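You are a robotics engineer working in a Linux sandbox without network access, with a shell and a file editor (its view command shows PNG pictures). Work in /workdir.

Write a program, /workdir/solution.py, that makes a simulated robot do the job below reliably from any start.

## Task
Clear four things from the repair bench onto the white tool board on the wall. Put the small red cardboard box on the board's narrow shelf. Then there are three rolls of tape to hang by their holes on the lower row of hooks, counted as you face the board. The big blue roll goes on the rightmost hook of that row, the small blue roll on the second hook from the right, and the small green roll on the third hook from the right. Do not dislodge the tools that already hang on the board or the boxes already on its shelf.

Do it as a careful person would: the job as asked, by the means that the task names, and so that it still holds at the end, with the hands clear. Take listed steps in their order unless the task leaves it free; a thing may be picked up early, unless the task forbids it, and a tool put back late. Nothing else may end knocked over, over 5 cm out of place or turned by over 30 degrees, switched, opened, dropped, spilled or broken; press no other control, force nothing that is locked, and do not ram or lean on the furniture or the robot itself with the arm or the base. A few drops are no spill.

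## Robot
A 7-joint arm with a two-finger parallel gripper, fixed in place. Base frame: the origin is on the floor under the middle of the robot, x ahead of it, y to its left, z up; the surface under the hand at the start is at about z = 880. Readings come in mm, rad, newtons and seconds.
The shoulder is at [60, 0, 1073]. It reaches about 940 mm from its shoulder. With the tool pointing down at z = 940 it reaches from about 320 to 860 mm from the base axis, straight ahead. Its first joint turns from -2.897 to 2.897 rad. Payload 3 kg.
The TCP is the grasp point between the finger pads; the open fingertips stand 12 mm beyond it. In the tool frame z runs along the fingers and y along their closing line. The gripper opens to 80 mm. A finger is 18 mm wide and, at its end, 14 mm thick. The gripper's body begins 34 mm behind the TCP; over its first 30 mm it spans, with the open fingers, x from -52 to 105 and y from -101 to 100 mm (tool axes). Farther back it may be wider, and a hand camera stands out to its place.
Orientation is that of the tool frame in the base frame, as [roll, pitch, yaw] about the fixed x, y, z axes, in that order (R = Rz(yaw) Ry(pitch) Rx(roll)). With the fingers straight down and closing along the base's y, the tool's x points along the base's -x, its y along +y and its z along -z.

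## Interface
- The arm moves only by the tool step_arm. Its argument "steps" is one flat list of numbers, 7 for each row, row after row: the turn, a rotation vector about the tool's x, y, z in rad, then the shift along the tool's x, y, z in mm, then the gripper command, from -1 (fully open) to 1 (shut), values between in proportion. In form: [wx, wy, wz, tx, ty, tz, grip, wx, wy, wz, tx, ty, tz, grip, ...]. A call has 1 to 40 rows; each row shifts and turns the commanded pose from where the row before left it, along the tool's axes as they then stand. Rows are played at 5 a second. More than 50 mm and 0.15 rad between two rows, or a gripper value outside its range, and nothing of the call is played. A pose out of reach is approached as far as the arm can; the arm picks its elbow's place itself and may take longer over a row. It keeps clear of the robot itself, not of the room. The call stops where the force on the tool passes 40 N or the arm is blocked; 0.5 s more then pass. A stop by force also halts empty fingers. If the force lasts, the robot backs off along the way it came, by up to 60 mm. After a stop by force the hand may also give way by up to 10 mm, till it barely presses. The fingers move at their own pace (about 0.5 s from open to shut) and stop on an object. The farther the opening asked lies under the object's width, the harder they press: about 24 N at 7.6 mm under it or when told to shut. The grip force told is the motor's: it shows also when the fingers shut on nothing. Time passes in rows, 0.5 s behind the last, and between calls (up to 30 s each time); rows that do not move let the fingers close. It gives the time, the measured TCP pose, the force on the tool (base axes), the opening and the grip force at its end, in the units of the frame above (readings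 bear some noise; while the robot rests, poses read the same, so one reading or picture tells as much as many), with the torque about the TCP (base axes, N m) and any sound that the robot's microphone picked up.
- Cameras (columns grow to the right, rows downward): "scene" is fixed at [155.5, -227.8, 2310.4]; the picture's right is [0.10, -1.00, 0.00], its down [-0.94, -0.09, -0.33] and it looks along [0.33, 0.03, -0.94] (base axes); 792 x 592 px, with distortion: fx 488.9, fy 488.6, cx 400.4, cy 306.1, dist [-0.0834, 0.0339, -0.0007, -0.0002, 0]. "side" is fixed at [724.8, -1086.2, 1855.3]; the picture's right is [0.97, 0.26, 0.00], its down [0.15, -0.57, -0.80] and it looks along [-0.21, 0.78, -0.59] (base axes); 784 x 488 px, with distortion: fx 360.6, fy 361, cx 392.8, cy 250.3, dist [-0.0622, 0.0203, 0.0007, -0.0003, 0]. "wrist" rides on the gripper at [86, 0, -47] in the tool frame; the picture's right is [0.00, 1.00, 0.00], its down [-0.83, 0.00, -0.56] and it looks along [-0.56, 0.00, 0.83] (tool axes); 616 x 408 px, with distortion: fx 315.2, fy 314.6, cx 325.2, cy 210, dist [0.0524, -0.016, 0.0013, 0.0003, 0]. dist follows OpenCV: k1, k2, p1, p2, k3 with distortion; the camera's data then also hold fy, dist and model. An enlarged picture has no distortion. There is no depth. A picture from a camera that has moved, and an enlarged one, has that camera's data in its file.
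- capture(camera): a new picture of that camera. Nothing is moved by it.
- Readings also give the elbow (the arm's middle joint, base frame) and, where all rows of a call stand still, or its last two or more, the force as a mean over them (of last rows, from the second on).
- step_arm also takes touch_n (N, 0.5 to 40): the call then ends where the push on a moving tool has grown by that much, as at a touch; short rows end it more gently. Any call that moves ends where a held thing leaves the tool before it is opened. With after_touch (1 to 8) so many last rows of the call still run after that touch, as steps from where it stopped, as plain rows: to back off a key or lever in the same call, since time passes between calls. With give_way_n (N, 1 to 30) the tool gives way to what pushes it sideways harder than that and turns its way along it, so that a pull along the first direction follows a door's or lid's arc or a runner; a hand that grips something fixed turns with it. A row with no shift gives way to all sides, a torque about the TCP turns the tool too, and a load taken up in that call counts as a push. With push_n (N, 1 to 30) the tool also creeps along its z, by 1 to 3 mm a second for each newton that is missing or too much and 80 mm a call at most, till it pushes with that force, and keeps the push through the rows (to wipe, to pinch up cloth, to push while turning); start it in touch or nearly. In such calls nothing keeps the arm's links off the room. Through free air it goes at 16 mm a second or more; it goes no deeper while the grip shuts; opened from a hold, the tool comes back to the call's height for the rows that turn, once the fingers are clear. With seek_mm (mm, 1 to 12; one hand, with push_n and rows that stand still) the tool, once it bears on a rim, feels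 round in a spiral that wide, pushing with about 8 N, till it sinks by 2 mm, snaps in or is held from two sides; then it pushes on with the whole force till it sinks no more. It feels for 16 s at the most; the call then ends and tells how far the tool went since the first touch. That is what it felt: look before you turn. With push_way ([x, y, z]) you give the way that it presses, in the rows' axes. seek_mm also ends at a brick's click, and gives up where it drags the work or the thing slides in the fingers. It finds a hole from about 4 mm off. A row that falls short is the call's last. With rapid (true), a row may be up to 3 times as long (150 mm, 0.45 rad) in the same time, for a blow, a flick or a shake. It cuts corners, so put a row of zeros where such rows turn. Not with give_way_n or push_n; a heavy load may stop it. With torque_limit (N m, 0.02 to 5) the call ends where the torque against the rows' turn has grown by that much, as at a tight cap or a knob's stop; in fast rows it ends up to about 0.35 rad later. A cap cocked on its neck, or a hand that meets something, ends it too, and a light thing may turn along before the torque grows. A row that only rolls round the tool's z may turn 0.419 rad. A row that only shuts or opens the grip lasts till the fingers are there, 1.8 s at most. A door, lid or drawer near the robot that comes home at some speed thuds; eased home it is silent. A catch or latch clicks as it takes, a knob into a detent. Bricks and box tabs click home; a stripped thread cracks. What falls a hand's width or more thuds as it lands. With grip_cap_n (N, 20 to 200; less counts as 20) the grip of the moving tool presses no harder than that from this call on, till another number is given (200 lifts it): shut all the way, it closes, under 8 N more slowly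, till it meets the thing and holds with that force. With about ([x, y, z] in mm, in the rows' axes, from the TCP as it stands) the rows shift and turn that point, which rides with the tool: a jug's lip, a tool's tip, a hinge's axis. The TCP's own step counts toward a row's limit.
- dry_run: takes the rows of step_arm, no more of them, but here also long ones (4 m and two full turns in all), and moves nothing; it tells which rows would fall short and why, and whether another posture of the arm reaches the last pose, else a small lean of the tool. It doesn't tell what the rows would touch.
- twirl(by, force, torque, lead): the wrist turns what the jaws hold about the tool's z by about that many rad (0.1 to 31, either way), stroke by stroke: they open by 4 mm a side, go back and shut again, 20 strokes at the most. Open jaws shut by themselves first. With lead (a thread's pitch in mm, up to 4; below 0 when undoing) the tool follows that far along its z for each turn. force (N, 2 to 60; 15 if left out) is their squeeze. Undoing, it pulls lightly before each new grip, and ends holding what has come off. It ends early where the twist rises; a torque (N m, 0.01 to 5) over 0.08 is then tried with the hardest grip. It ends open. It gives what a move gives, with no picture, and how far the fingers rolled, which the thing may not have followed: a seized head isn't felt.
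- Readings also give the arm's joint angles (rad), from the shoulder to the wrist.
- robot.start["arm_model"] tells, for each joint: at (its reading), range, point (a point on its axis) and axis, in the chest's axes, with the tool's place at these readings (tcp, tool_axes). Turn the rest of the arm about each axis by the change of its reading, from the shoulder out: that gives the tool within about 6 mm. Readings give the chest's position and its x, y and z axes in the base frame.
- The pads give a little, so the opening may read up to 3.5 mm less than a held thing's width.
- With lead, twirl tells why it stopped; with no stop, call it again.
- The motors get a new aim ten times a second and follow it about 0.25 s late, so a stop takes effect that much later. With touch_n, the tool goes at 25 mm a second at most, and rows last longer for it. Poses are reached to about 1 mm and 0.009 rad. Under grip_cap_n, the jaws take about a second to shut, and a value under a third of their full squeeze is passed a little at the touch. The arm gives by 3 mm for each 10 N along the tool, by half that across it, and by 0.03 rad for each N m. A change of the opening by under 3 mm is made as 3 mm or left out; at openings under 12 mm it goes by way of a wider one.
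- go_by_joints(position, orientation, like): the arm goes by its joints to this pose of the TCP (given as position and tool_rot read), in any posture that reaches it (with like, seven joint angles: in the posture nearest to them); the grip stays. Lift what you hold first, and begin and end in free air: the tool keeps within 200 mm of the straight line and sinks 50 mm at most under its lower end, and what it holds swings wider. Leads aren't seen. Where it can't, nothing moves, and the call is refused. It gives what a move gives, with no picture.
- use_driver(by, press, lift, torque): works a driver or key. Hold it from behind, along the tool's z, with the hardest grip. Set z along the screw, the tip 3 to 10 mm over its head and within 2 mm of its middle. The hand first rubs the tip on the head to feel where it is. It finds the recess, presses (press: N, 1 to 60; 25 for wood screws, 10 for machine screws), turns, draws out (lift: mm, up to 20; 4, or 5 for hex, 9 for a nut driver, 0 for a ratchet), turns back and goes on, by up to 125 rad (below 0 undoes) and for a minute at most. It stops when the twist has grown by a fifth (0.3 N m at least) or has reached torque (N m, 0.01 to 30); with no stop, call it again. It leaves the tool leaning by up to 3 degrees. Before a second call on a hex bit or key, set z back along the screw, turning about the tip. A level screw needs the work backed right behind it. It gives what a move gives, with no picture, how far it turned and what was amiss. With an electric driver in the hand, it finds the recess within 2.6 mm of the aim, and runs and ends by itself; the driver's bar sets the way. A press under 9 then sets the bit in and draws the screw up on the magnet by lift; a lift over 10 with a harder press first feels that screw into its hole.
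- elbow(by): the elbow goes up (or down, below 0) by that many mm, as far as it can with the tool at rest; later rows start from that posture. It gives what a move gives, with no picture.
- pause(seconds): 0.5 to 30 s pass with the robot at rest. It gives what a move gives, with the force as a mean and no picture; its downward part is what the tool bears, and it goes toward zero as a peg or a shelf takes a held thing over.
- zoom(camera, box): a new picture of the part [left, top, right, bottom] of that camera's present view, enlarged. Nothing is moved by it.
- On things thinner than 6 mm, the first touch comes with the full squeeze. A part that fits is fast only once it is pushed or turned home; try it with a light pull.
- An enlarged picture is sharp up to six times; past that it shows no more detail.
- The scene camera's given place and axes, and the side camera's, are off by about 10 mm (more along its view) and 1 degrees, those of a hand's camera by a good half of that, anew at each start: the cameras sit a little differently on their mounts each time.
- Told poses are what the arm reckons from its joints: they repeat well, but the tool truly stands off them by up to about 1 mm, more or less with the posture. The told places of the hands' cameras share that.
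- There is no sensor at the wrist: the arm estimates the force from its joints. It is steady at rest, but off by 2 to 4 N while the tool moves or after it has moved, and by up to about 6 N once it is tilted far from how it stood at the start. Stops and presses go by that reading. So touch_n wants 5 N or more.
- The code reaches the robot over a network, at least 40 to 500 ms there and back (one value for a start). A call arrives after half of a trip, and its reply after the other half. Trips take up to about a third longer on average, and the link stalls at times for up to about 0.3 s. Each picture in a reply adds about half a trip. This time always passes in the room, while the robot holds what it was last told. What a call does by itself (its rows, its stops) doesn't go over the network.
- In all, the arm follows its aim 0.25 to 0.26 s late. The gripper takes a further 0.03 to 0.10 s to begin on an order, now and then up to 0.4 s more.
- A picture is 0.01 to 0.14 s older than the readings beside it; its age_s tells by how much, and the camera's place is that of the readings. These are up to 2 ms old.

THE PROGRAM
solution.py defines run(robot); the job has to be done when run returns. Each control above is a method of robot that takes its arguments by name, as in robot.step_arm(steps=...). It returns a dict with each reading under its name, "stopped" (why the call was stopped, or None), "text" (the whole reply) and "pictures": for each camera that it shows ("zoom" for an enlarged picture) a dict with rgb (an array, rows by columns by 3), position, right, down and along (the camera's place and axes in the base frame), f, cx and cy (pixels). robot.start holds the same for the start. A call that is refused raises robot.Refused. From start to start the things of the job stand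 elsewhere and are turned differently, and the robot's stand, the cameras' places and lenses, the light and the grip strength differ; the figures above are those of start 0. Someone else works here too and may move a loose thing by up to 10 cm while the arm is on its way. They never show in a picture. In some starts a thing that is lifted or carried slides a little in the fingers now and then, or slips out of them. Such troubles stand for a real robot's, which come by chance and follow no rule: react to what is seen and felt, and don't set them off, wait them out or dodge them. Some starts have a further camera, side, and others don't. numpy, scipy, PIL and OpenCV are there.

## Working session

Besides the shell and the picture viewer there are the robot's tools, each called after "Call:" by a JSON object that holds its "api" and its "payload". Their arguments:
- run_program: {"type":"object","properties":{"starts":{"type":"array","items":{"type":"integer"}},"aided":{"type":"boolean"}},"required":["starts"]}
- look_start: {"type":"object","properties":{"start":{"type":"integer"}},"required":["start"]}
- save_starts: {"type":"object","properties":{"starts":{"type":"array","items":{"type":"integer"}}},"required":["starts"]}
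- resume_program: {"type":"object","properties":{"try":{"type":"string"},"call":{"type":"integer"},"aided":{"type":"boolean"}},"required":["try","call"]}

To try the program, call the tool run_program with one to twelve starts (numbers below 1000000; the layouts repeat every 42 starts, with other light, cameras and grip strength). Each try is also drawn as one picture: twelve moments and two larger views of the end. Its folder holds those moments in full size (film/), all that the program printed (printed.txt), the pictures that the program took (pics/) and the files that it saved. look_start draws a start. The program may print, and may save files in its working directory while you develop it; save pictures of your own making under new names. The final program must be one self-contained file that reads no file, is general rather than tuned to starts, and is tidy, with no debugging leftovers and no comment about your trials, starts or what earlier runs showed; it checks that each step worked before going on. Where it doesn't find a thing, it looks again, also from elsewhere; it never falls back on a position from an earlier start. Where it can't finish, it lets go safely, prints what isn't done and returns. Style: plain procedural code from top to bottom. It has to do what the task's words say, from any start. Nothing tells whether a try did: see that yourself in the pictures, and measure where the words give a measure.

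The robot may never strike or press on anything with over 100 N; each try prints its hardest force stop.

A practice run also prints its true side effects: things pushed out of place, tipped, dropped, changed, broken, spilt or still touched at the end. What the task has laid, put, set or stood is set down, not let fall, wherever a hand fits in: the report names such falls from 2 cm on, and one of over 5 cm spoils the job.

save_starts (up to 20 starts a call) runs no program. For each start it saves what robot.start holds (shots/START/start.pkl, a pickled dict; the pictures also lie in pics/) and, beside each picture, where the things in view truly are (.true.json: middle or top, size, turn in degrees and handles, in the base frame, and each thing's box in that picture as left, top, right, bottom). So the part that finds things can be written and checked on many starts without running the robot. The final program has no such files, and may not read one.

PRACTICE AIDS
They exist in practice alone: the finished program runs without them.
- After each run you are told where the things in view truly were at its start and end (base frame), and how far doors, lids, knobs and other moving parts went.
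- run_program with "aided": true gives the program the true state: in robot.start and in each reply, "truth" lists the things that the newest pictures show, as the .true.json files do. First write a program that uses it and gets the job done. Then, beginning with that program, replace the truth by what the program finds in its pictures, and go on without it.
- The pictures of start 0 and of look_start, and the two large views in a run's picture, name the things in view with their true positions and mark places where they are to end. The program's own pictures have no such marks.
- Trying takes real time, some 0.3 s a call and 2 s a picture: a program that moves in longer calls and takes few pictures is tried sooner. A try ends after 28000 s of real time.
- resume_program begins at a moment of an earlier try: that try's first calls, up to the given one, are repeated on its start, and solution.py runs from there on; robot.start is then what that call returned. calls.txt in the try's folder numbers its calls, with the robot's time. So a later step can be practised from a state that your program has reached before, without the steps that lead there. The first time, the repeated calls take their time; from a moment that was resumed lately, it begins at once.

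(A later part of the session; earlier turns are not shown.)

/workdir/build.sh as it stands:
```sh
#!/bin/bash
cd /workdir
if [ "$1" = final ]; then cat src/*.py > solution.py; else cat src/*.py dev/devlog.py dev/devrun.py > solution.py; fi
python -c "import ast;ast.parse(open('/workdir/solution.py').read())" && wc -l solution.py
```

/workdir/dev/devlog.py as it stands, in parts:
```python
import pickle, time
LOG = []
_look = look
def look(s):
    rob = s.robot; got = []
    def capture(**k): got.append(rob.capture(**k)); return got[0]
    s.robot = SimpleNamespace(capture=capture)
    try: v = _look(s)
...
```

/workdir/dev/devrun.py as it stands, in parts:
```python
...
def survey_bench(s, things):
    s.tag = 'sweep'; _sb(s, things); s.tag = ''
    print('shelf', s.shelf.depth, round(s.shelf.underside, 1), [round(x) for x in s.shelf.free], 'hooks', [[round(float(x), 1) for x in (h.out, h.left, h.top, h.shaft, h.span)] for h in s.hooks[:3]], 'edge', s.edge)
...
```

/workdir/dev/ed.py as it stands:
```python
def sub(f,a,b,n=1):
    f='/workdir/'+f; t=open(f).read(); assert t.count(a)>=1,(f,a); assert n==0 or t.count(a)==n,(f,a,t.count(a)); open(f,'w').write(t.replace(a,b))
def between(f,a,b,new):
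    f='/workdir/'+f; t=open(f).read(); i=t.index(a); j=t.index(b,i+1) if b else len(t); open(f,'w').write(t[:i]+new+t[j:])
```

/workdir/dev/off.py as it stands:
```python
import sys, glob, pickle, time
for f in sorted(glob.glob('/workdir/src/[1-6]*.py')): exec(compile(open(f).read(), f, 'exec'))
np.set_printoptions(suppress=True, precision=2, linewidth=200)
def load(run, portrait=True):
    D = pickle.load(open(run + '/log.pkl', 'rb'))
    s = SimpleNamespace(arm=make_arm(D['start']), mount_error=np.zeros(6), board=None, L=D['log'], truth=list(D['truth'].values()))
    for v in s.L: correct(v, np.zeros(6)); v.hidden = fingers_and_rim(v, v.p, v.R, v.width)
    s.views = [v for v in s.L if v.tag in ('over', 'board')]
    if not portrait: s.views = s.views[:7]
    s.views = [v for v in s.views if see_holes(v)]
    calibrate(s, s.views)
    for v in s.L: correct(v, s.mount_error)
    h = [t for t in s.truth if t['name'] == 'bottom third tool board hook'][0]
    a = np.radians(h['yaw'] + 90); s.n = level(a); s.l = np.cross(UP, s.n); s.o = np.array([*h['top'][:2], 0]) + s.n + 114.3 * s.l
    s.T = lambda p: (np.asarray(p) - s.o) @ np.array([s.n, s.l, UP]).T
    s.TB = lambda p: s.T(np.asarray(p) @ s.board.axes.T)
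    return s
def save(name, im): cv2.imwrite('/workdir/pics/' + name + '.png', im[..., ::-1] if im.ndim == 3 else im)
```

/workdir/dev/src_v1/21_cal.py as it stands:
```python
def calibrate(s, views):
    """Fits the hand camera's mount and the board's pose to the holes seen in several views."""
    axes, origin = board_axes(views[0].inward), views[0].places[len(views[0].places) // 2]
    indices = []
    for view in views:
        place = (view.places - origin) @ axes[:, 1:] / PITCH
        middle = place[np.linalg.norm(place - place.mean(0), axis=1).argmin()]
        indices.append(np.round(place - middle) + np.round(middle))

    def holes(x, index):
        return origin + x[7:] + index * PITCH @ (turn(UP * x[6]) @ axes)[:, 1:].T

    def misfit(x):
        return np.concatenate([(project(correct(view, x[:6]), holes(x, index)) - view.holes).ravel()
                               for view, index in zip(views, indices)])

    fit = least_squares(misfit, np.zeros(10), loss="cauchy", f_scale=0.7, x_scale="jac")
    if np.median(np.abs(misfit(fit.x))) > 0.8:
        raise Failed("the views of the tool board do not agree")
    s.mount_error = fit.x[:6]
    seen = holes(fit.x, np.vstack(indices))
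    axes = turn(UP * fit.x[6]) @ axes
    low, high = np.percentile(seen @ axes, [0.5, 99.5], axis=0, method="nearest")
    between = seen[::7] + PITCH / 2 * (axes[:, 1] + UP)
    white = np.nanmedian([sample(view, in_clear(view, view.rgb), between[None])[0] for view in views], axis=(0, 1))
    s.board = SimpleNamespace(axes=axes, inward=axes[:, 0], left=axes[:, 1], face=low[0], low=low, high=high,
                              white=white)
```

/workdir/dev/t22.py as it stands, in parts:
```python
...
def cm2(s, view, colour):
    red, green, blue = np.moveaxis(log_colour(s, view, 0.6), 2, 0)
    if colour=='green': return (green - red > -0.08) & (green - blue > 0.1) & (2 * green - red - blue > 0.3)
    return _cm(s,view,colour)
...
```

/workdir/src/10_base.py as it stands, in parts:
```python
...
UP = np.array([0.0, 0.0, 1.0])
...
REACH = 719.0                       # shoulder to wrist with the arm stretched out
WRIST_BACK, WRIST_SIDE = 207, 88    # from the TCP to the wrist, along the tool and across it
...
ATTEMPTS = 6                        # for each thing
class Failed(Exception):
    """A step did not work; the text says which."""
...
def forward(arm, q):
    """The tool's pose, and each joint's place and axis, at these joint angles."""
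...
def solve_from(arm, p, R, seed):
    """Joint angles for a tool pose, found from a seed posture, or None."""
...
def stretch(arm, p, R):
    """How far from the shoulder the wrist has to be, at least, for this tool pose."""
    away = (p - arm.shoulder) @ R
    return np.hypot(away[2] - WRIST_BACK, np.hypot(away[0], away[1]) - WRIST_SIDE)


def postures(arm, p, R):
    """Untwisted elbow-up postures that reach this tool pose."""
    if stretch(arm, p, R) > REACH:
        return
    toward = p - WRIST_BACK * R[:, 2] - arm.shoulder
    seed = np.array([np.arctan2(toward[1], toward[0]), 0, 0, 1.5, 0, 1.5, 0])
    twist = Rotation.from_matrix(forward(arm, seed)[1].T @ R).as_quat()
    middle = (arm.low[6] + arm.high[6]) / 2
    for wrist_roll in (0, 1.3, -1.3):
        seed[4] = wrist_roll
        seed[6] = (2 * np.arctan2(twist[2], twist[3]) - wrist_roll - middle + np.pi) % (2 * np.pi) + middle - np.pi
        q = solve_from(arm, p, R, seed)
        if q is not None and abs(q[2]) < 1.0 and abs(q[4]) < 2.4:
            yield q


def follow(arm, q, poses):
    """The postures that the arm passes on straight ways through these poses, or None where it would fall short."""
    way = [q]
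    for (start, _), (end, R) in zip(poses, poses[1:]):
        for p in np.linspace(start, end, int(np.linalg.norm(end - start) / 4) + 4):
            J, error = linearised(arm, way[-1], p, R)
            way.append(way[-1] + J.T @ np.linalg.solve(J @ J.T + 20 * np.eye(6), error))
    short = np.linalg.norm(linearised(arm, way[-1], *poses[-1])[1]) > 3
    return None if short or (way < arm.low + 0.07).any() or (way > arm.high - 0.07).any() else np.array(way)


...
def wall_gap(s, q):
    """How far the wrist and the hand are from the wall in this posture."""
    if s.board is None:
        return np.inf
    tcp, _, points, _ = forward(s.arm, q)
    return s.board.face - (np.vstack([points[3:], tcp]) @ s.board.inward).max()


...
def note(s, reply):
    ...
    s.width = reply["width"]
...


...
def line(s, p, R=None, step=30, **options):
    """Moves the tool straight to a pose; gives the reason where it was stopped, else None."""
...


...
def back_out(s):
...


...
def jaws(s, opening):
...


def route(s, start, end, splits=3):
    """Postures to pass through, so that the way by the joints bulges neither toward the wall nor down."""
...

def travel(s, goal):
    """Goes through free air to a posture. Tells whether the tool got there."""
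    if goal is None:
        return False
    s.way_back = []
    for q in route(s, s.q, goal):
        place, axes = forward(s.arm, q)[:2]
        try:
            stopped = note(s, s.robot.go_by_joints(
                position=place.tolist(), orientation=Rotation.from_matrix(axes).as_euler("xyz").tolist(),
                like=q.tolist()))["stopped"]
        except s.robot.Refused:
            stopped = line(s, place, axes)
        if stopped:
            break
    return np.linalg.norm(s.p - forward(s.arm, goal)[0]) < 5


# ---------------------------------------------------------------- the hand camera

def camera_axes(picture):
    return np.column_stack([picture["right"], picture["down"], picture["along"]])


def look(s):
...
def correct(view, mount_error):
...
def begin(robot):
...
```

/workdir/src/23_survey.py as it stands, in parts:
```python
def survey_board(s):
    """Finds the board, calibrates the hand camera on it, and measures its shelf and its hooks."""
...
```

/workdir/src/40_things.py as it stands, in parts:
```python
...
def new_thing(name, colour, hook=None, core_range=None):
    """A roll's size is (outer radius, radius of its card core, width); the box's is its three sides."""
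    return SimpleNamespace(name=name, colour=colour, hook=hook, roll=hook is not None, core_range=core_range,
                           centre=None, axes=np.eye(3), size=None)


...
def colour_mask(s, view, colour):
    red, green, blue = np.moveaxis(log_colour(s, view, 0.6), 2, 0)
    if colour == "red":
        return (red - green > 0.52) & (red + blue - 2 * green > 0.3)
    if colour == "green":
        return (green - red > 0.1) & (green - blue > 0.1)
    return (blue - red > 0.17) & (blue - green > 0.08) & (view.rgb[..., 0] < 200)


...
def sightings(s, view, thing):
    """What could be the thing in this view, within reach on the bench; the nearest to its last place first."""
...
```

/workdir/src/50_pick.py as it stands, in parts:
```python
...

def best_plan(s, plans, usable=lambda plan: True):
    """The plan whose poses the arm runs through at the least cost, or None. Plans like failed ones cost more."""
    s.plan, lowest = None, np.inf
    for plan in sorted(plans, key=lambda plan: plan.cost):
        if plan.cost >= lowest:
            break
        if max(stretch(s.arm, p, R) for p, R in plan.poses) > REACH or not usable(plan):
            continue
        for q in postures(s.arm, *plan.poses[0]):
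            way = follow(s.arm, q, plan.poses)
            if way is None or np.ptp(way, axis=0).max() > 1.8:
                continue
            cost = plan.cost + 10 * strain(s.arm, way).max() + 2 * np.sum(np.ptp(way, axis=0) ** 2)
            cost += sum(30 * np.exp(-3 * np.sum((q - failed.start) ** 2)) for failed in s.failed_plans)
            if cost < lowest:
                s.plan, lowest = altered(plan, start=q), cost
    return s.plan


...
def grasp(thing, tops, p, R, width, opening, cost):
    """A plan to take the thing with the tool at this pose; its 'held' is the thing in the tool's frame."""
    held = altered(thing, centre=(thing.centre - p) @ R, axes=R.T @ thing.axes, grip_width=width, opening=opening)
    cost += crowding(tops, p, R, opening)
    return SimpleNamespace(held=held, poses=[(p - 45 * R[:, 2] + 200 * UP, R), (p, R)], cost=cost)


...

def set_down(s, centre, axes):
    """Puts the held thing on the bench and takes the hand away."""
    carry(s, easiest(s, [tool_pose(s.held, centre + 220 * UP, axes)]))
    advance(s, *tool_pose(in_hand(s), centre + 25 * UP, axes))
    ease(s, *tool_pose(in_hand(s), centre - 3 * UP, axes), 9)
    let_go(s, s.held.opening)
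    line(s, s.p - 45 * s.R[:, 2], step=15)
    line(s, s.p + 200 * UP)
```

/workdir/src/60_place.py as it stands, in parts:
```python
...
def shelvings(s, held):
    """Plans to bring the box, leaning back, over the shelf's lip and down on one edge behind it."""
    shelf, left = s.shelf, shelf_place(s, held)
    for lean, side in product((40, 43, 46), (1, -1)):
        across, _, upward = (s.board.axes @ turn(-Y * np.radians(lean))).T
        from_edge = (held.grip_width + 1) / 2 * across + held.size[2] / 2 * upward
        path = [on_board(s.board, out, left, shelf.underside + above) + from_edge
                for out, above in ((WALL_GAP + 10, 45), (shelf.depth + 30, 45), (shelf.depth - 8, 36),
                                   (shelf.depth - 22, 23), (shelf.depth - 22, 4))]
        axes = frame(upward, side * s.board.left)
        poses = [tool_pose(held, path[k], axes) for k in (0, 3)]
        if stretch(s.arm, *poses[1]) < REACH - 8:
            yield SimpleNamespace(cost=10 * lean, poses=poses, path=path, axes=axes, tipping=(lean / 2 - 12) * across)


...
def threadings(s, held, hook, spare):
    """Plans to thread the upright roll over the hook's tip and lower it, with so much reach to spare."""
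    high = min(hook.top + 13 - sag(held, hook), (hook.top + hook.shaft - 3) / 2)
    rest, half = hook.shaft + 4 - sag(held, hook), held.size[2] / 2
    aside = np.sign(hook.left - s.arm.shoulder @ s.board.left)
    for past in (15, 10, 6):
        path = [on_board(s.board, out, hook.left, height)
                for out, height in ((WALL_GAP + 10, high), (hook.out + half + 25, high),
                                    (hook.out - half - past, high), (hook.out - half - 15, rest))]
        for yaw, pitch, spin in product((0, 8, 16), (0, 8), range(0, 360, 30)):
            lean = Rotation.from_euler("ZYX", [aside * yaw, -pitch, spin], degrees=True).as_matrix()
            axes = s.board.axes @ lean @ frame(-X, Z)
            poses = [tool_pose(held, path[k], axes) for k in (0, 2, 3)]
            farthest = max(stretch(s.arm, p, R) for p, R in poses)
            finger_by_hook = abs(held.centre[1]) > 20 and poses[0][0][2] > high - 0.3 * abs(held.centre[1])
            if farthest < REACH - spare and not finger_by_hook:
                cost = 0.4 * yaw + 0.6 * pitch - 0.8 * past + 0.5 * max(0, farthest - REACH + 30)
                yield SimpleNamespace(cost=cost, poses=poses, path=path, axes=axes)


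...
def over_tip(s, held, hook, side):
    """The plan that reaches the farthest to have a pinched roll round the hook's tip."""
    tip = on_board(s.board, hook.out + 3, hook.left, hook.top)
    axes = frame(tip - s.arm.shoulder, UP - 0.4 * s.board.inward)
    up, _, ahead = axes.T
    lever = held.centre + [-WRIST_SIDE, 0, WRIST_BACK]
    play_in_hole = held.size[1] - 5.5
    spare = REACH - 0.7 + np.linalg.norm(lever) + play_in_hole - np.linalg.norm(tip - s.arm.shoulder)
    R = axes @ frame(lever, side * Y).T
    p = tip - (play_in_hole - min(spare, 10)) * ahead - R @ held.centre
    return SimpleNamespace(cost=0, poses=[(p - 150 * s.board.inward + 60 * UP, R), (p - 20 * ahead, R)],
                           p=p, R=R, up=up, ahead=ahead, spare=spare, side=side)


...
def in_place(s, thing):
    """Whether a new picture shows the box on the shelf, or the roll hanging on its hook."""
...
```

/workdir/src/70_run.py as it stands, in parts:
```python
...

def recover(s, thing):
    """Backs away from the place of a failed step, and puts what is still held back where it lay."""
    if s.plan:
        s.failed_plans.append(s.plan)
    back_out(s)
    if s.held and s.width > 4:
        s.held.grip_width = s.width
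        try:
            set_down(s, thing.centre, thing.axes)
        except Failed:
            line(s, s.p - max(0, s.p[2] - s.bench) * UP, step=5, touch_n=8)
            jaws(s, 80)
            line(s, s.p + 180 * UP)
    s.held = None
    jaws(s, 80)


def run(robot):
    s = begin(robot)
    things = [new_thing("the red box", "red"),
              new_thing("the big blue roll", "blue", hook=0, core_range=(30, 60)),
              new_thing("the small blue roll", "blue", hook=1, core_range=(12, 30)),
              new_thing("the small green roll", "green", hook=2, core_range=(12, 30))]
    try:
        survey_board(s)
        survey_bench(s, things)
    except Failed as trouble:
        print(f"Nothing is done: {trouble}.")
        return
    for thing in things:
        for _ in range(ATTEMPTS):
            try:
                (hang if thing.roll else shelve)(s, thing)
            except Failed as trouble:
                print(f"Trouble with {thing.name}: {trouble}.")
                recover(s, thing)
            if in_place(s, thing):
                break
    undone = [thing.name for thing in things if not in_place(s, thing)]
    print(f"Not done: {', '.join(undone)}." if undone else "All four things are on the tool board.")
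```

```bash
cd /workdir; cp -r src dev/src_v2; cat > /tmp/e.py <<'EOF'
exec(open('/workdir/dev/ed.py').read())
sub('src/40_things.py','return (green - red > 0.1) & (green - blue > 0.1)','return (green - red > -0.08) & (green - blue > 0.1) & (2 * green - red - blue > 0.3)')
between('src/10_base.py','def postures(','def follow(','''def postures(arm, p, R, swivels=(0,)):
    """Untwisted postures that reach this tool pose, with the elbow up or swivelled aside by about so much."""
    if stretch(arm, p, R) > REACH:
        return
    toward = p - WRIST_BACK * R[:, 2] - arm.shoulder
    seed = np.array([np.arctan2(toward[1], toward[0]), 0, 0, 1.5, 0, 1.5, 0])
    twist = Rotation.from_matrix(forward(arm, seed)[1].T @ R).as_quat()
    middle = (arm.low[6] + arm.high[6]) / 2
    for swivel, wrist_roll in product(swivels, (0, 1.3, -1.3)):
        seed[4] = wrist_roll
        seed[6] = (2 * np.arctan2(twist[2], twist[3]) - wrist_roll - middle + np.pi) % (2 * np.pi) + middle - np.pi
        q = solve_from(arm, p, R, seed)
        if q is not None and abs(q[2]) < 1.0 and abs(q[4]) < 2.4:
            yield q


''')
EOF
python /tmp/e.py; cat > dev/t24.py <<'EOF'
exec(open('/workdir/dev/off.py').read())
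for run in ['runs/018_start11','runs/018_start49','runs/016_start7','runs/016_start17']:
    D=pickle.load(open(run+'/log.pkl','rb')); L=D['log']; s=SimpleNamespace(**D['s']); s.failed_plans=[]
    hs=[v.before for v in L if v.tag=='hand ref' and v.before.roll and v.before.centre[2]>25]
    if not hs: continue
    h=hs[0]; print(run,h.centre)
    for sd in (1,-1):
        plan=over_tip(s,h,s.hooks[h.hook],sd)
        toward=plan.p-s.arm.shoulder
        for sw in (1.4,-1.4):
            seed=np.array([np.arctan2(toward[1],toward[0])-0.2*sw,0.9,sw,0.9,0,0.3,0])
            q=solve_from(s.arm,plan.p,plan.R,seed)
            q2=solve_from(s.arm,*plan.poses[1],seed)
            q0=solve_from(s.arm,*plan.poses[0],seed)
            print(sd,sw,'spare %.1f st %.1f'%(plan.spare,stretch(s.arm,plan.p,plan.R)),q,q2,q0)
            if q0 is not None:
                w=follow(s.arm,q0,plan.poses+[(plan.p,plan.R)]*3)
                print('      fwd',None if w is None else (w[-1],np.linalg.norm(forward(s.arm,w[-1])[0]-plan.p).round(2)))
        for q0 in postures(s.arm,*plan.poses[0]):
            w=follow(s.arm,q0,plan.poses+[(plan.p,plan.R)]*3)
            print('      old',q0,None if w is None else (w[-1],np.linalg.norm(forward(s.arm,w[-1])[0]-plan.p).round(2)))
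EOF
python dev/t24.py
```

```text
runs/018_start11 [-17.65   0.    33.55]
1 1.4 spare 0.7 st 718.3 [ 0.89  1.05  1.5   0.57  0.15  0.16 -0.07] [ 0.65  1.08  1.67  0.95  0.09 -0.02 -0.07] [ 0.31  0.76  1.65  1.45 -0.12 -0.28  0.53]
      fwd (array([ 0.9 ,  1.15,  1.72,  0.55, -0.31,  0.17,  0.14]), np.float64(0.0))
1 -1.4 spare 0.7 st 718.3 [ 1.52  0.95 -1.15  0.5   2.6   0.6  -0.22] [ 1.69  0.7  -0.95  0.89  2.47  0.68 -0.48] [ 2.24  0.23 -1.09  1.3   2.25  0.5  -0.69]
      fwd (array([ 1.48,  0.94, -1.06,  0.45,  2.53,  0.57, -0.22]), np.float64(0.02))
      old [ 1.28  0.14  0.07  1.26  2.14  0.37 -0.83] None
      old [ 1.3   0.14  0.05  1.26  2.14  0.37 -0.83] (array([ 1.36,  0.85, -0.46,  0.43,  2.09,  0.49, -0.33]), np.float64(1.66))
-1 1.4 spare 0.7 st 718.3 [ 1.02  0.88  0.83  0.5  -2.62  0.6   0.21] [ 0.79  0.7   0.93  0.92 -2.67  0.76  0.36] [ 0.49  0.24  1.09  1.36 -2.37  0.84  0.4 ]
      fwd (array([ 0.97,  0.9 ,  0.97,  0.53, -2.72,  0.62,  0.19]), np.float64(0.0))
-1 -1.4 spare 0.7 st 718.3 [ 1.56  1.07 -1.61  0.51 -0.47  0.2   0.2 ] [ 1.79  1.22 -1.93  0.95 -0.16 -0.02  0.12] [ 2.26  1.14 -1.98  1.44  0.13 -0.14 -0.44]
      fwd (array([ 1.55,  1.23, -1.99,  0.56,  0.25,  0.16, -0.12]), np.float64(0.0))
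      old [ 1.47  0.14 -0.08  1.33 -2.22  0.71  0.52] (array([ 1.18,  0.83,  0.25,  0.45, -2.23,  0.52,  0.31]), np.float64(1.12))
      old [ 1.44  0.14 -0.05  1.33 -2.22  0.71  0.52] (array([ 1.17,  0.83,  0.27,  0.45, -2.25,  0.52,  0.31]), np.float64(1.07))
runs/018_start49 [-17.7    0.    34.48]
1 1.4 spare 1.2 st 718.3 [ 0.89  1.05  1.5   0.57  0.15  0.16 -0.07] [ 0.65  1.08  1.67  0.95  0.09 -0.02 -0.07] [ 0.31  0.76  1.65  1.45 -0.12 -0.28  0.53]
      fwd (array([ 0.9 ,  1.15,  1.72,  0.55, -0.31,  0.17,  0.14]), np.float64(0.0))
1 -1.4 spare 1.2 st 718.3 [ 1.52  0.95 -1.17  0.5   2.62  0.6  -0.22] [ 1.69  0.7  -0.95  0.89  2.47  0.68 -0.48] [ 2.24  0.23 -1.09  1.3   2.25  0.5  -0.69]
      fwd (array([ 1.48,  0.95, -1.07,  0.44,  2.54,  0.57, -0.22]), np.float64(0.04))
      old [ 1.28  0.14  0.07  1.26  2.14  0.37 -0.83] None
      old [ 1.3   0.14  0.05  1.26  2.14  0.37 -0.83] None
-1 1.4 spare 1.2 st 718.3 [ 1.01  0.89  0.84  0.5  -2.63  0.6   0.21] [ 0.79  0.7   0.93  0.92 -2.67  0.76  0.36] [ 0.49  0.24  1.09  1.36 -2.37  0.84  0.4 ]
      fwd (array([ 0.97,  0.91,  0.97,  0.52, -2.72,  0.62,  0.18]), np.float64(0.0))
-1 -1.4 spare 1.2 st 718.3 [ 1.56  1.07 -1.61  0.51 -0.47  0.2   0.2 ] [ 1.79  1.22 -1.93  0.95 -0.16 -0.02  0.12] [ 2.26  1.14 -1.97  1.44  0.14 -0.14 -0.44]
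      fwd (array([ 1.55,  1.23, -1.99,  0.56,  0.25,  0.16, -0.12]), np.float64(0.0))
      old [ 1.47  0.14 -0.08  1.33 -2.22  0.71  0.52] (array([ 1.17,  0.82,  0.29,  0.48, -2.27,  0.53,  0.32]), np.float64(1.62))
      old [ 1.44  0.14 -0.05  1.33 -2.22  0.71  0.52] (array([ 1.17,  0.82,  0.29,  0.47, -2.27,  0.53,  0.32]), np.float64(1.56))
runs/016_start7 [-18.51   0.    33.2 ]
1 1.4 spare 0.5 st 718.3 [ 0.89  1.05  1.49  0.57  0.15  0.16 -0.07] [ 0.65  1.07  1.67  0.95  0.09 -0.01 -0.07] [ 0.31  0.76  1.65  1.45 -0.12 -0.27  0.53]
      fwd (array([ 0.9 ,  1.14,  1.72,  0.54, -0.3 ,  0.18,  0.14]), np.float64(0.0))
1 -1.4 spare 0.5 st 718.3 [ 1.53  0.96 -1.22  0.5   2.65  0.61 -0.2 ] [ 1.69  0.7  -0.95  0.89  2.47  0.68 -0.48] [ 2.24  0.23 -1.09  1.3   2.25  0.51 -0.68]
      fwd (array([ 1.48,  0.96, -1.1 ,  0.44,  2.56,  0.57, -0.21]), np.float64(0.09))
      old [ 1.28  0.14  0.07  1.26  2.13  0.37 -0.83] None
      old [ 1.3   0.14  0.05  1.26  2.13  0.37 -0.82] None
-1 1.4 spare 0.5 st 718.3 [ 1.01  0.89  0.86  0.5  -2.64  0.61  0.21] [ 0.8   0.7   0.93  0.92 -2.67  0.76  0.36] [ 0.49  0.24  1.09  1.36 -2.37  0.84  0.4 ]
      fwd (array([ 0.98,  0.91,  0.97,  0.52, -2.72,  0.62,  0.18]), np.float64(0.0))
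-1 -1.4 spare 0.5 st 718.3 [ 1.56  1.07 -1.62  0.5  -0.46  0.2   0.19] [ 1.79  1.22 -1.93  0.95 -0.17 -0.01  0.13] [ 2.26  1.14 -1.98  1.44  0.13 -0.13 -0.44]
      fwd (array([ 1.54,  1.22, -1.99,  0.55,  0.24,  0.17, -0.11]), np.float64(0.0))
      old [ 1.47  0.14 -0.08  1.33 -2.21  0.71  0.52] (array([ 1.15,  0.83,  0.34,  0.45, -2.29,  0.53,  0.3 ]), np.float64(1.05))
      old [ 1.44  0.14 -0.05  1.33 -2.22  0.71  0.51] (array([ 1.15,  0.82,  0.33,  0.48, -2.29,  0.54,  0.31]), np.float64(1.61))
runs/016_start17 [ 0.32  0.   32.21]
1 1.4 spare 29.1 st 699.2 [ 0.54  1.09  1.72  0.94  0.02 -0.08 -0.02] [ 0.43  1.12  1.76  1.14 -0.12 -0.16  0.13] [ 0.04  0.72  1.72  1.57 -0.17 -0.38  0.68]
      fwd (array([ 0.57,  1.16,  1.74,  0.91, -0.44, -0.06,  0.37]), np.float64(0.0))
1 -1.4 spare 29.1 st 699.2 [ 1.58  0.68 -0.96  0.88  2.54  0.63 -0.49] [ 1.71  0.58 -1.01  1.08  2.55  0.69 -0.59] [ 2.27  0.04 -1.11  1.4   2.3   0.42 -0.89]
      fwd (array([ 1.62,  0.72, -1.06,  0.89,  2.58,  0.65, -0.46]), np.float64(0.0))
      old [ 1.16  0.02  0.03  1.39  2.29  0.4  -0.92] (array([ 1.13,  0.56, -0.04,  0.81,  2.14,  0.44, -0.71]), np.float64(0.0))
      old [ 1.16  0.02  0.03  1.39  2.29  0.4  -0.92] (array([ 1.13,  0.56, -0.04,  0.81,  2.14,  0.44, -0.71]), np.float64(0.0))
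-1 1.4 spare 29.1 st 699.2 [ 0.68  0.68  0.95  0.91 -2.68  0.69  0.39] [ 0.57  0.58  0.99  1.1  -2.68  0.76  0.47] [ 0.18  0.05  1.14  1.46 -2.32  0.69  0.58]
      fwd (array([ 0.65,  0.71,  1.03,  0.91, -2.72,  0.7 ,  0.36]), np.float64(0.0))
-1 -1.4 spare 29.1 st 699.2 [ 1.68  1.21 -1.93  0.94 -0.02 -0.08  0.02] [ 1.78  1.26 -1.93  1.14  0.18 -0.16 -0.19] [ 2.27  1.05 -1.94  1.57  0.23 -0.27 -0.63]
      fwd (array([ 1.65,  1.27, -1.94,  0.91,  0.41, -0.06, -0.35]), np.float64(0.0))
      old [ 1.32  0.02 -0.03  1.45 -2.29  0.66  0.62] (array([ 1.19,  0.56, -0.05,  0.83, -2.27,  0.51,  0.65]), np.float64(0.0))
      old [ 1.31  0.02 -0.03  1.45 -2.29  0.66  0.62] (array([ 1.19,  0.56, -0.05,  0.83, -2.28,  0.51,  0.65]), np.float64(0.0))
```

```bash
cd /workdir; cat > /tmp/e.py <<'EOF'
exec(open('/workdir/dev/ed.py').read())
between('src/10_base.py','def postures(','def follow(','''def postures(arm, p, R, swivel=0):
    """Untwisted postures that reach this tool pose, with the elbow up or swivelled aside by about so much."""
    if stretch(arm, p, R) > REACH:
        return
    toward = p - WRIST_BACK * R[:, 2] - arm.shoulder
    seed = np.array([np.arctan2(toward[1], toward[0]) - 0.5 * swivel, 0.6 * abs(swivel), swivel,
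                     1.5, 0, 1.5 - abs(swivel), 0])
    twist = Rotation.from_matrix(forward(arm, seed)[1].T @ R).as_quat()
    middle = (arm.low[6] + arm.high[6]) / 2
    for wrist_roll in (0, 1.3, -1.3):
        seed[4] = wrist_roll
        seed[6] = (2 * np.arctan2(twist[2], twist[3]) - wrist_roll - middle + np.pi) % (2 * np.pi) + middle - np.pi
        q = solve_from(arm, p, R, seed)
        if q is not None and abs(q[2] - swivel) < 1.0 and abs(q[4]) < 2.4:
            yield q


''')
between('src/10_base.py','def travel(','# ---------------------------------------------------------------- the hand camera','''def travel(s, goal):
    """Goes through free air to a posture, in shorter legs where one is refused. Tells whether the tool got there."""
    if goal is None:
        return False
    s.way_back, ahead, halvings = [], route(s, s.q, goal), 0
    while ahead:
        place, axes = forward(s.arm, ahead[0])[:2]
        try:
            stopped = note(s, s.robot.go_by_joints(
                position=place.tolist(), orientation=Rotation.from_matrix(axes).as_euler("xyz").tolist(),
                like=ahead[0].tolist()))["stopped"]
        except s.robot.Refused:
            if np.abs(ahead[0] - s.q).max() > 0.6 and halvings < 12:
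                ahead.insert(0, (s.q + ahead[0]) / 2)
                halvings += 1
                continue
            stopped = halvings == 12 or line(s, place, axes)
        if stopped:
            return False
        ahead.pop(0)
    return np.linalg.norm(s.p - place) < 5


''')
sub('src/50_pick.py','def best_plan(s, plans, usable=lambda plan: True):','''def new_plan(cost, poses, swivel=0, **details):
    return SimpleNamespace(cost=cost, poses=poses, swivel=swivel, **details)


def best_plan(s, plans, usable=lambda plan: True):''')
sub('src/50_pick.py','for q in postures(s.arm, *plan.poses[0]):','for q in postures(s.arm, *plan.poses[0], plan.swivel):')
sub('src/50_pick.py','return SimpleNamespace(held=held, poses=[(p - 45 * R[:, 2] + 200 * UP, R), (p, R)], cost=cost)','return new_plan(cost, [(p - 45 * R[:, 2] + 200 * UP, R), (p, R)], held=held)')
sub('src/60_place.py','yield SimpleNamespace(cost=10 * lean, poses=poses, path=path, axes=axes, tipping=(lean / 2 - 12) * across)','yield new_plan(10 * lean, poses, path=path, axes=axes, tipping=(lean / 2 - 12) * across)')
sub('src/60_place.py','yield SimpleNamespace(cost=cost, poses=poses, path=path, axes=axes)','yield new_plan(cost, poses, path=path, axes=axes)')
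sub('src/60_place.py','''    return SimpleNamespace(cost=0, poses=[(p - 150 * s.board.inward + 60 * UP, R), (p - 20 * ahead, R)],
                           p=p, R=R, up=up, ahead=ahead, spare=spare, side=side)''','''    poses = [(p - 150 * s.board.inward + 60 * UP, R), (p - 20 * ahead, R), (p, R)]
    return new_plan(0, poses, 1.4 * side, p=p, R=R, up=up, ahead=ahead, spare=spare, side=side)''')
sub('src/60_place.py','"""The plan that reaches the farthest to have a pinched roll round the hook\'s tip."""','"""The plan that reaches the farthest, with the elbow aside, to have a pinched roll round the hook\'s tip."""')
sub('src/50_pick.py','''def set_down(s, centre, axes):
    """Puts the held thing on the bench and takes the hand away."""''','''def set_down(s, centre, axes, slack=9):
    """Puts the held thing on the bench, which it has to touch within slack, and takes the hand away."""''')
sub('src/50_pick.py','centre - 3 * UP, axes), 9)','centre - 3 * UP, axes), slack)')
sub('src/40_things.py','centre=None, axes=np.eye(3), size=None)','centre=None, axes=np.eye(3), size=None, done=False)')
sub('src/21_cal.py','''several views."""
''','''several views."""
    if len(views) < 5:
        raise Failed("too few views show the tool board")
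''')
between('src/70_run.py','def recover(',None,'''def recover(s, thing):
    """Backs away from the place of a failed step, and puts what is still held back where it lay."""
    if s.plan:
        s.failed_plans.append(s.plan)
    for _ in range(4):
        back_out(s)
        if s.held:
            jaws(s, 0)
        if s.held is None or s.width < 4:
            break
        s.held.grip_width = s.width
        try:
            set_down(s, thing.centre, thing.axes, slack=35)
        except Failed as trouble:
            print(f"Trouble putting {thing.name} back: {trouble}.")
    if s.held and s.width >= 4:
        if not line(s, s.p - (s.p[2] - s.bench) * UP, step=5, touch_n=8):
            raise Failed(f"{thing.name} could not be set down")
        jaws(s, s.held.opening)
        line(s, s.p + 180 * UP)
    s.held = None
    jaws(s, 80)


def put_up(s, thing):
    """Brings the thing to its place, anew until a picture shows it there."""
    for _ in range(ATTEMPTS):
        try:
            (hang if thing.roll else shelve)(s, thing)
        except Failed as trouble:
            print(f"Trouble with {thing.name}: {trouble}.")
            recover(s, thing)
        if in_place(s, thing):
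            return True
    return False


def run(robot):
    s = begin(robot)
    things = [new_thing("the red box", "red"),
              new_thing("the big blue roll", "blue", hook=0, core_range=(30, 60)),
              new_thing("the small blue roll", "blue", hook=1, core_range=(12, 30)),
              new_thing("the small green roll", "green", hook=2, core_range=(12, 30))]
    try:
        survey_board(s)
        survey_bench(s, things)
        for thing in things:
            thing.done = put_up(s, thing)
        for thing in things:
            thing.done = in_place(s, thing)
    except (Failed, robot.Refused) as trouble:
        print(f"Stopped: {trouble}.")
    undone = [thing.name for thing in things if not thing.done]
    print(f"Not done: {', '.join(undone)}." if undone else "All four things are on the tool board.")
''')
EOF
python /tmp/e.py; ./build.sh; cat > dev/t24.py <<'EOF'
exec(open('/workdir/dev/off.py').read())
for run in ['runs/018_start11','runs/018_start49','runs/016_start7','runs/016_start17','runs/015_start14']:
    D=pickle.load(open(run+'/log.pkl','rb')); L=D['log']; s=SimpleNamespace(**D['s']); s.failed_plans=[]
    hs=[v.before for v in L if v.tag=='hand ref' and v.before.roll and v.before.centre[2]>25]
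    if not hs: continue
    h=hs[0]; print(run,h.centre)
    for k in range(3):
        plan=best_plan(s,[over_tip(s,h,s.hooks[h.hook],sd) for sd in (1,-1)])
        w=follow(s.arm,plan.start,plan.poses); print('  ',plan.side,w[0],w[-1],wall_gap(s,w[0]).round()); s.failed_plans.append(plan)
EOF
python dev/t24.py
```

```text
1370 solution.py
runs/018_start11 [-17.65   0.    33.55]
   1 [ 0.31  0.76  1.63  1.45 -0.17 -0.28  0.59] [ 0.88  1.16  1.74  0.58 -0.36  0.16  0.17] 276.0
   1 [ 0.34  0.49  1.51  1.16  1.89  0.03 -1.17] [ 1.03  0.89  0.83  0.45  0.99  0.28 -0.32] 276.0
   -1 [ 2.26  1.14 -1.97  1.44  0.21 -0.14 -0.51] [ 1.56  1.25 -2.02  0.59  0.31  0.15 -0.15] 274.0
runs/018_start49 [-17.7    0.    34.48]
   1 [ 0.31  0.75  1.63  1.45 -0.17 -0.28  0.59] [ 0.89  1.16  1.74  0.57 -0.36  0.16  0.17] 275.0
   1 [ 0.34  0.49  1.5   1.16  1.89  0.04 -1.17] [ 1.04  0.9   0.83  0.43  0.98  0.28 -0.31] 275.0
   -1 [ 2.26  1.14 -1.96  1.44  0.21 -0.14 -0.51] [ 1.55  1.25 -2.02  0.58  0.31  0.16 -0.15] 274.0
runs/016_start7 [-18.51   0.    33.2 ]
   1 [ 0.31  0.76  1.64  1.44 -0.17 -0.27  0.59] [ 0.89  1.16  1.74  0.57 -0.35  0.17  0.17] 276.0
   1 [ 0.34  0.49  1.51  1.16  1.87  0.03 -1.15] [ 1.04  0.9   0.83  0.43  0.98  0.28 -0.31] 276.0
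   -1 [ 2.26  1.14 -1.97  1.44  0.2  -0.13 -0.5 ] [ 1.55  1.24 -2.02  0.58  0.31  0.16 -0.15] 274.0
runs/016_start17 [ 0.32  0.   32.21]
   1 [-0.15  0.22  1.54  1.34  2.24  0.25 -1.13] [ 0.69  0.71  0.99  0.76  1.55  0.2  -0.82] 261.0
   1 [ 0.04  0.7   1.68  1.57 -0.25 -0.38  0.79] [ 0.58  1.17  1.75  0.9  -0.53 -0.05  0.44] 261.0
   -1 [ 2.27  1.04 -1.91  1.56  0.34 -0.27 -0.75] [ 1.64  1.28 -1.95  0.9   0.52 -0.05 -0.43] 267.0
```

```bash
cd /workdir; cat > /tmp/e.py <<'EOF'
exec(open('/workdir/dev/ed.py').read())
sub('src/10_base.py','for wrist_roll in (0, 1.3, -1.3):','for wrist_roll in (0,) if swivel else (0, 1.3, -1.3):')
sub('src/70_run.py','''        if not line(s, s.p - (s.p[2] - s.bench) * UP, step=5, touch_n=8):
''','''        touched = line(s, s.p - (s.p[2] - s.bench) * UP, step=5, touch_n=8)
        if not touched or s.p[2] > s.bench + 150:
''')
EOF
python /tmp/e.py; ./build.sh; python dev/t24.py
cat > dev/t25.py <<'EOF'
exec(open('/workdir/dev/off.py').read())
# green sightings + in_place with the new mask, over all logged runs
for run in sorted(glob.glob('runs/01[678]*')):
    try: D=pickle.load(open(run+'/log.pkl','rb'))
    except Exception as e: continue
    L=D['log']; s=SimpleNamespace(**D['s'])
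    if not hasattr(s,'edge'): continue
    th=new_thing('g','green',hook=2,core_range=(12,30)); n=0; bad=[]; sizes=[]; miss=0
    for k,v in enumerate(L):
        if v.tag not in('sweep','inspect'): continue
        correct(v,s.mount_error)
        ts=[t for t in v.truth if 'tape' in t['name'] and t['centre'][2]<950]
        for f in sightings(s,v,th):
            t=min(ts,key=lambda t:np.linalg.norm(t['centre']-f.centre)) if ts else None
            if t is None or np.linalg.norm(t['centre']-f.centre)>15: bad.append((k,f.centre.round(),f.size.round()))
            else: n+=1; sizes.append(f.size[:2]); nm=t['name']
    print(run[5:],n,nm,np.min(sizes,0),np.max(sizes,0),bad)
EOF
python dev/t25.py
```

```text
1371 solution.py
runs/018_start11 [-17.65   0.    33.55]
   1 [ 0.31  0.76  1.63  1.45 -0.17 -0.28  0.59] [ 0.88  1.16  1.74  0.58 -0.36  0.16  0.17] 276.0
   -1 [ 2.26  1.14 -1.97  1.44  0.21 -0.14 -0.51] [ 1.56  1.25 -2.02  0.59  0.31  0.15 -0.15] 274.0
   1 [ 0.31  0.76  1.63  1.45 -0.17 -0.28  0.59] [ 0.88  1.16  1.74  0.58 -0.36  0.16  0.17] 276.0
runs/018_start49 [-17.7    0.    34.48]
   1 [ 0.31  0.75  1.63  1.45 -0.17 -0.28  0.59] [ 0.89  1.16  1.74  0.57 -0.36  0.16  0.17] 275.0
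   -1 [ 2.26  1.14 -1.96  1.44  0.21 -0.14 -0.51] [ 1.55  1.25 -2.02  0.58  0.31  0.16 -0.15] 274.0
   1 [ 0.31  0.75  1.63  1.45 -0.17 -0.28  0.59] [ 0.89  1.16  1.74  0.57 -0.36  0.16  0.17] 275.0
runs/016_start7 [-18.51   0.    33.2 ]
   1 [ 0.31  0.76  1.64  1.44 -0.17 -0.27  0.59] [ 0.89  1.16  1.74  0.57 -0.35  0.17  0.17] 276.0
   -1 [ 2.26  1.14 -1.97  1.44  0.2  -0.13 -0.5 ] [ 1.55  1.24 -2.02  0.58  0.31  0.16 -0.15] 274.0
   1 [ 0.31  0.76  1.64  1.44 -0.17 -0.27  0.59] [ 0.89  1.16  1.74  0.57 -0.35  0.17  0.17] 276.0
runs/016_start17 [ 0.32  0.   32.21]
   1 [ 0.04  0.7   1.68  1.57 -0.25 -0.38  0.79] [ 0.58  1.17  1.75  0.9  -0.53 -0.05  0.44] 261.0
   -1 [ 2.27  1.04 -1.91  1.56  0.34 -0.27 -0.75] [ 1.64  1.28 -1.95  0.9   0.52 -0.05 -0.43] 267.0
   1 [ 0.04  0.7   1.68  1.57 -0.25 -0.38  0.79] [ 0.58  1.17  1.75  0.9  -0.53 -0.05  0.44] 261.0
016_start11 54 insulating tape [31.31 20.83] [33.37 21.76] []
016_start13 18 insulating tape [31.45 21.02] [33.55 21.74] []
016_start17 24 insulating tape [31.6  20.95] [33.38 21.73] []
016_start18 18 insulating tape [31.54 20.86] [35.32 21.61] []
016_start3 20 insulating tape [31.47 20.85] [33.35 21.65] []
016_start7 25 insulating tape [31.41 20.98] [33.21 21.74] []
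016_start9 20 insulating tape [31.42 20.96] [33.33 21.73] []
017_start1 17 insulating tape [31.37 20.81] [33.14 21.51] []
017_start11 19 insulating tape [31.22 20.88] [33.16 21.55] []
017_start44 19 insulating tape [31.47 20.88] [33.19 22.19] []
017_start47 19 insulating tape [31.28 20.87] [33.15 21.74] []
017_start48 20 insulating tape [31.24 20.81] [33.29 21.52] []
017_start50 19 insulating tape [31.36 20.85] [33.22 21.88] []
017_start52 20 insulating tape [31.3  20.78] [33.54 21.72] []
017_start54 20 insulating tape [31.39 20.87] [33.13 21.76] []
017_start58 20 insulating tape [31.41 20.86] [33.04 21.65] []
017_start61 20 insulating tape [31.51 20.94] [33.4 21.8] []
017_start85 19 insulating tape [31.42 20.79] [33.51 21.54] []
017_start95 20 insulating tape [31.43 20.83] [33.04 21.73] []
018_start1 17 insulating tape [31.36 20.8 ] [33.19 21.45] []
018_start11 55 insulating tape [31.16 20.9 ] [33.27 21.54] []
018_start49 25 insulating tape [31.58 20.89] [33.33 21.58] []
018_start52 30 insulating tape [31.41 20.94] [33.43 21.66] []
018_start54 22 insulating tape [30.81 20.9 ] [33.45 21.81] []
018_start61 30 insulating tape [31.33 20.94] [33.79 21.79] []
```

```bash
cd /workdir; cat > /tmp/e.py <<'EOF'
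exec(open('/workdir/dev/ed.py').read())
sub('dev/devlog.py','LOG = []\n','''LOG = []
import builtins
def print(*a, **k):
    with open('dev.txt', 'a') as f: builtins.print(*a, file=f)
    if a and isinstance(a[0], str) and a[0].split()[0] in ('Trouble', 'Not', 'All', 'Stopped:'): builtins.print(*a)
''')
EOF
python /tmp/e.py; ./build.sh
```

```text
1375 solution.py
```

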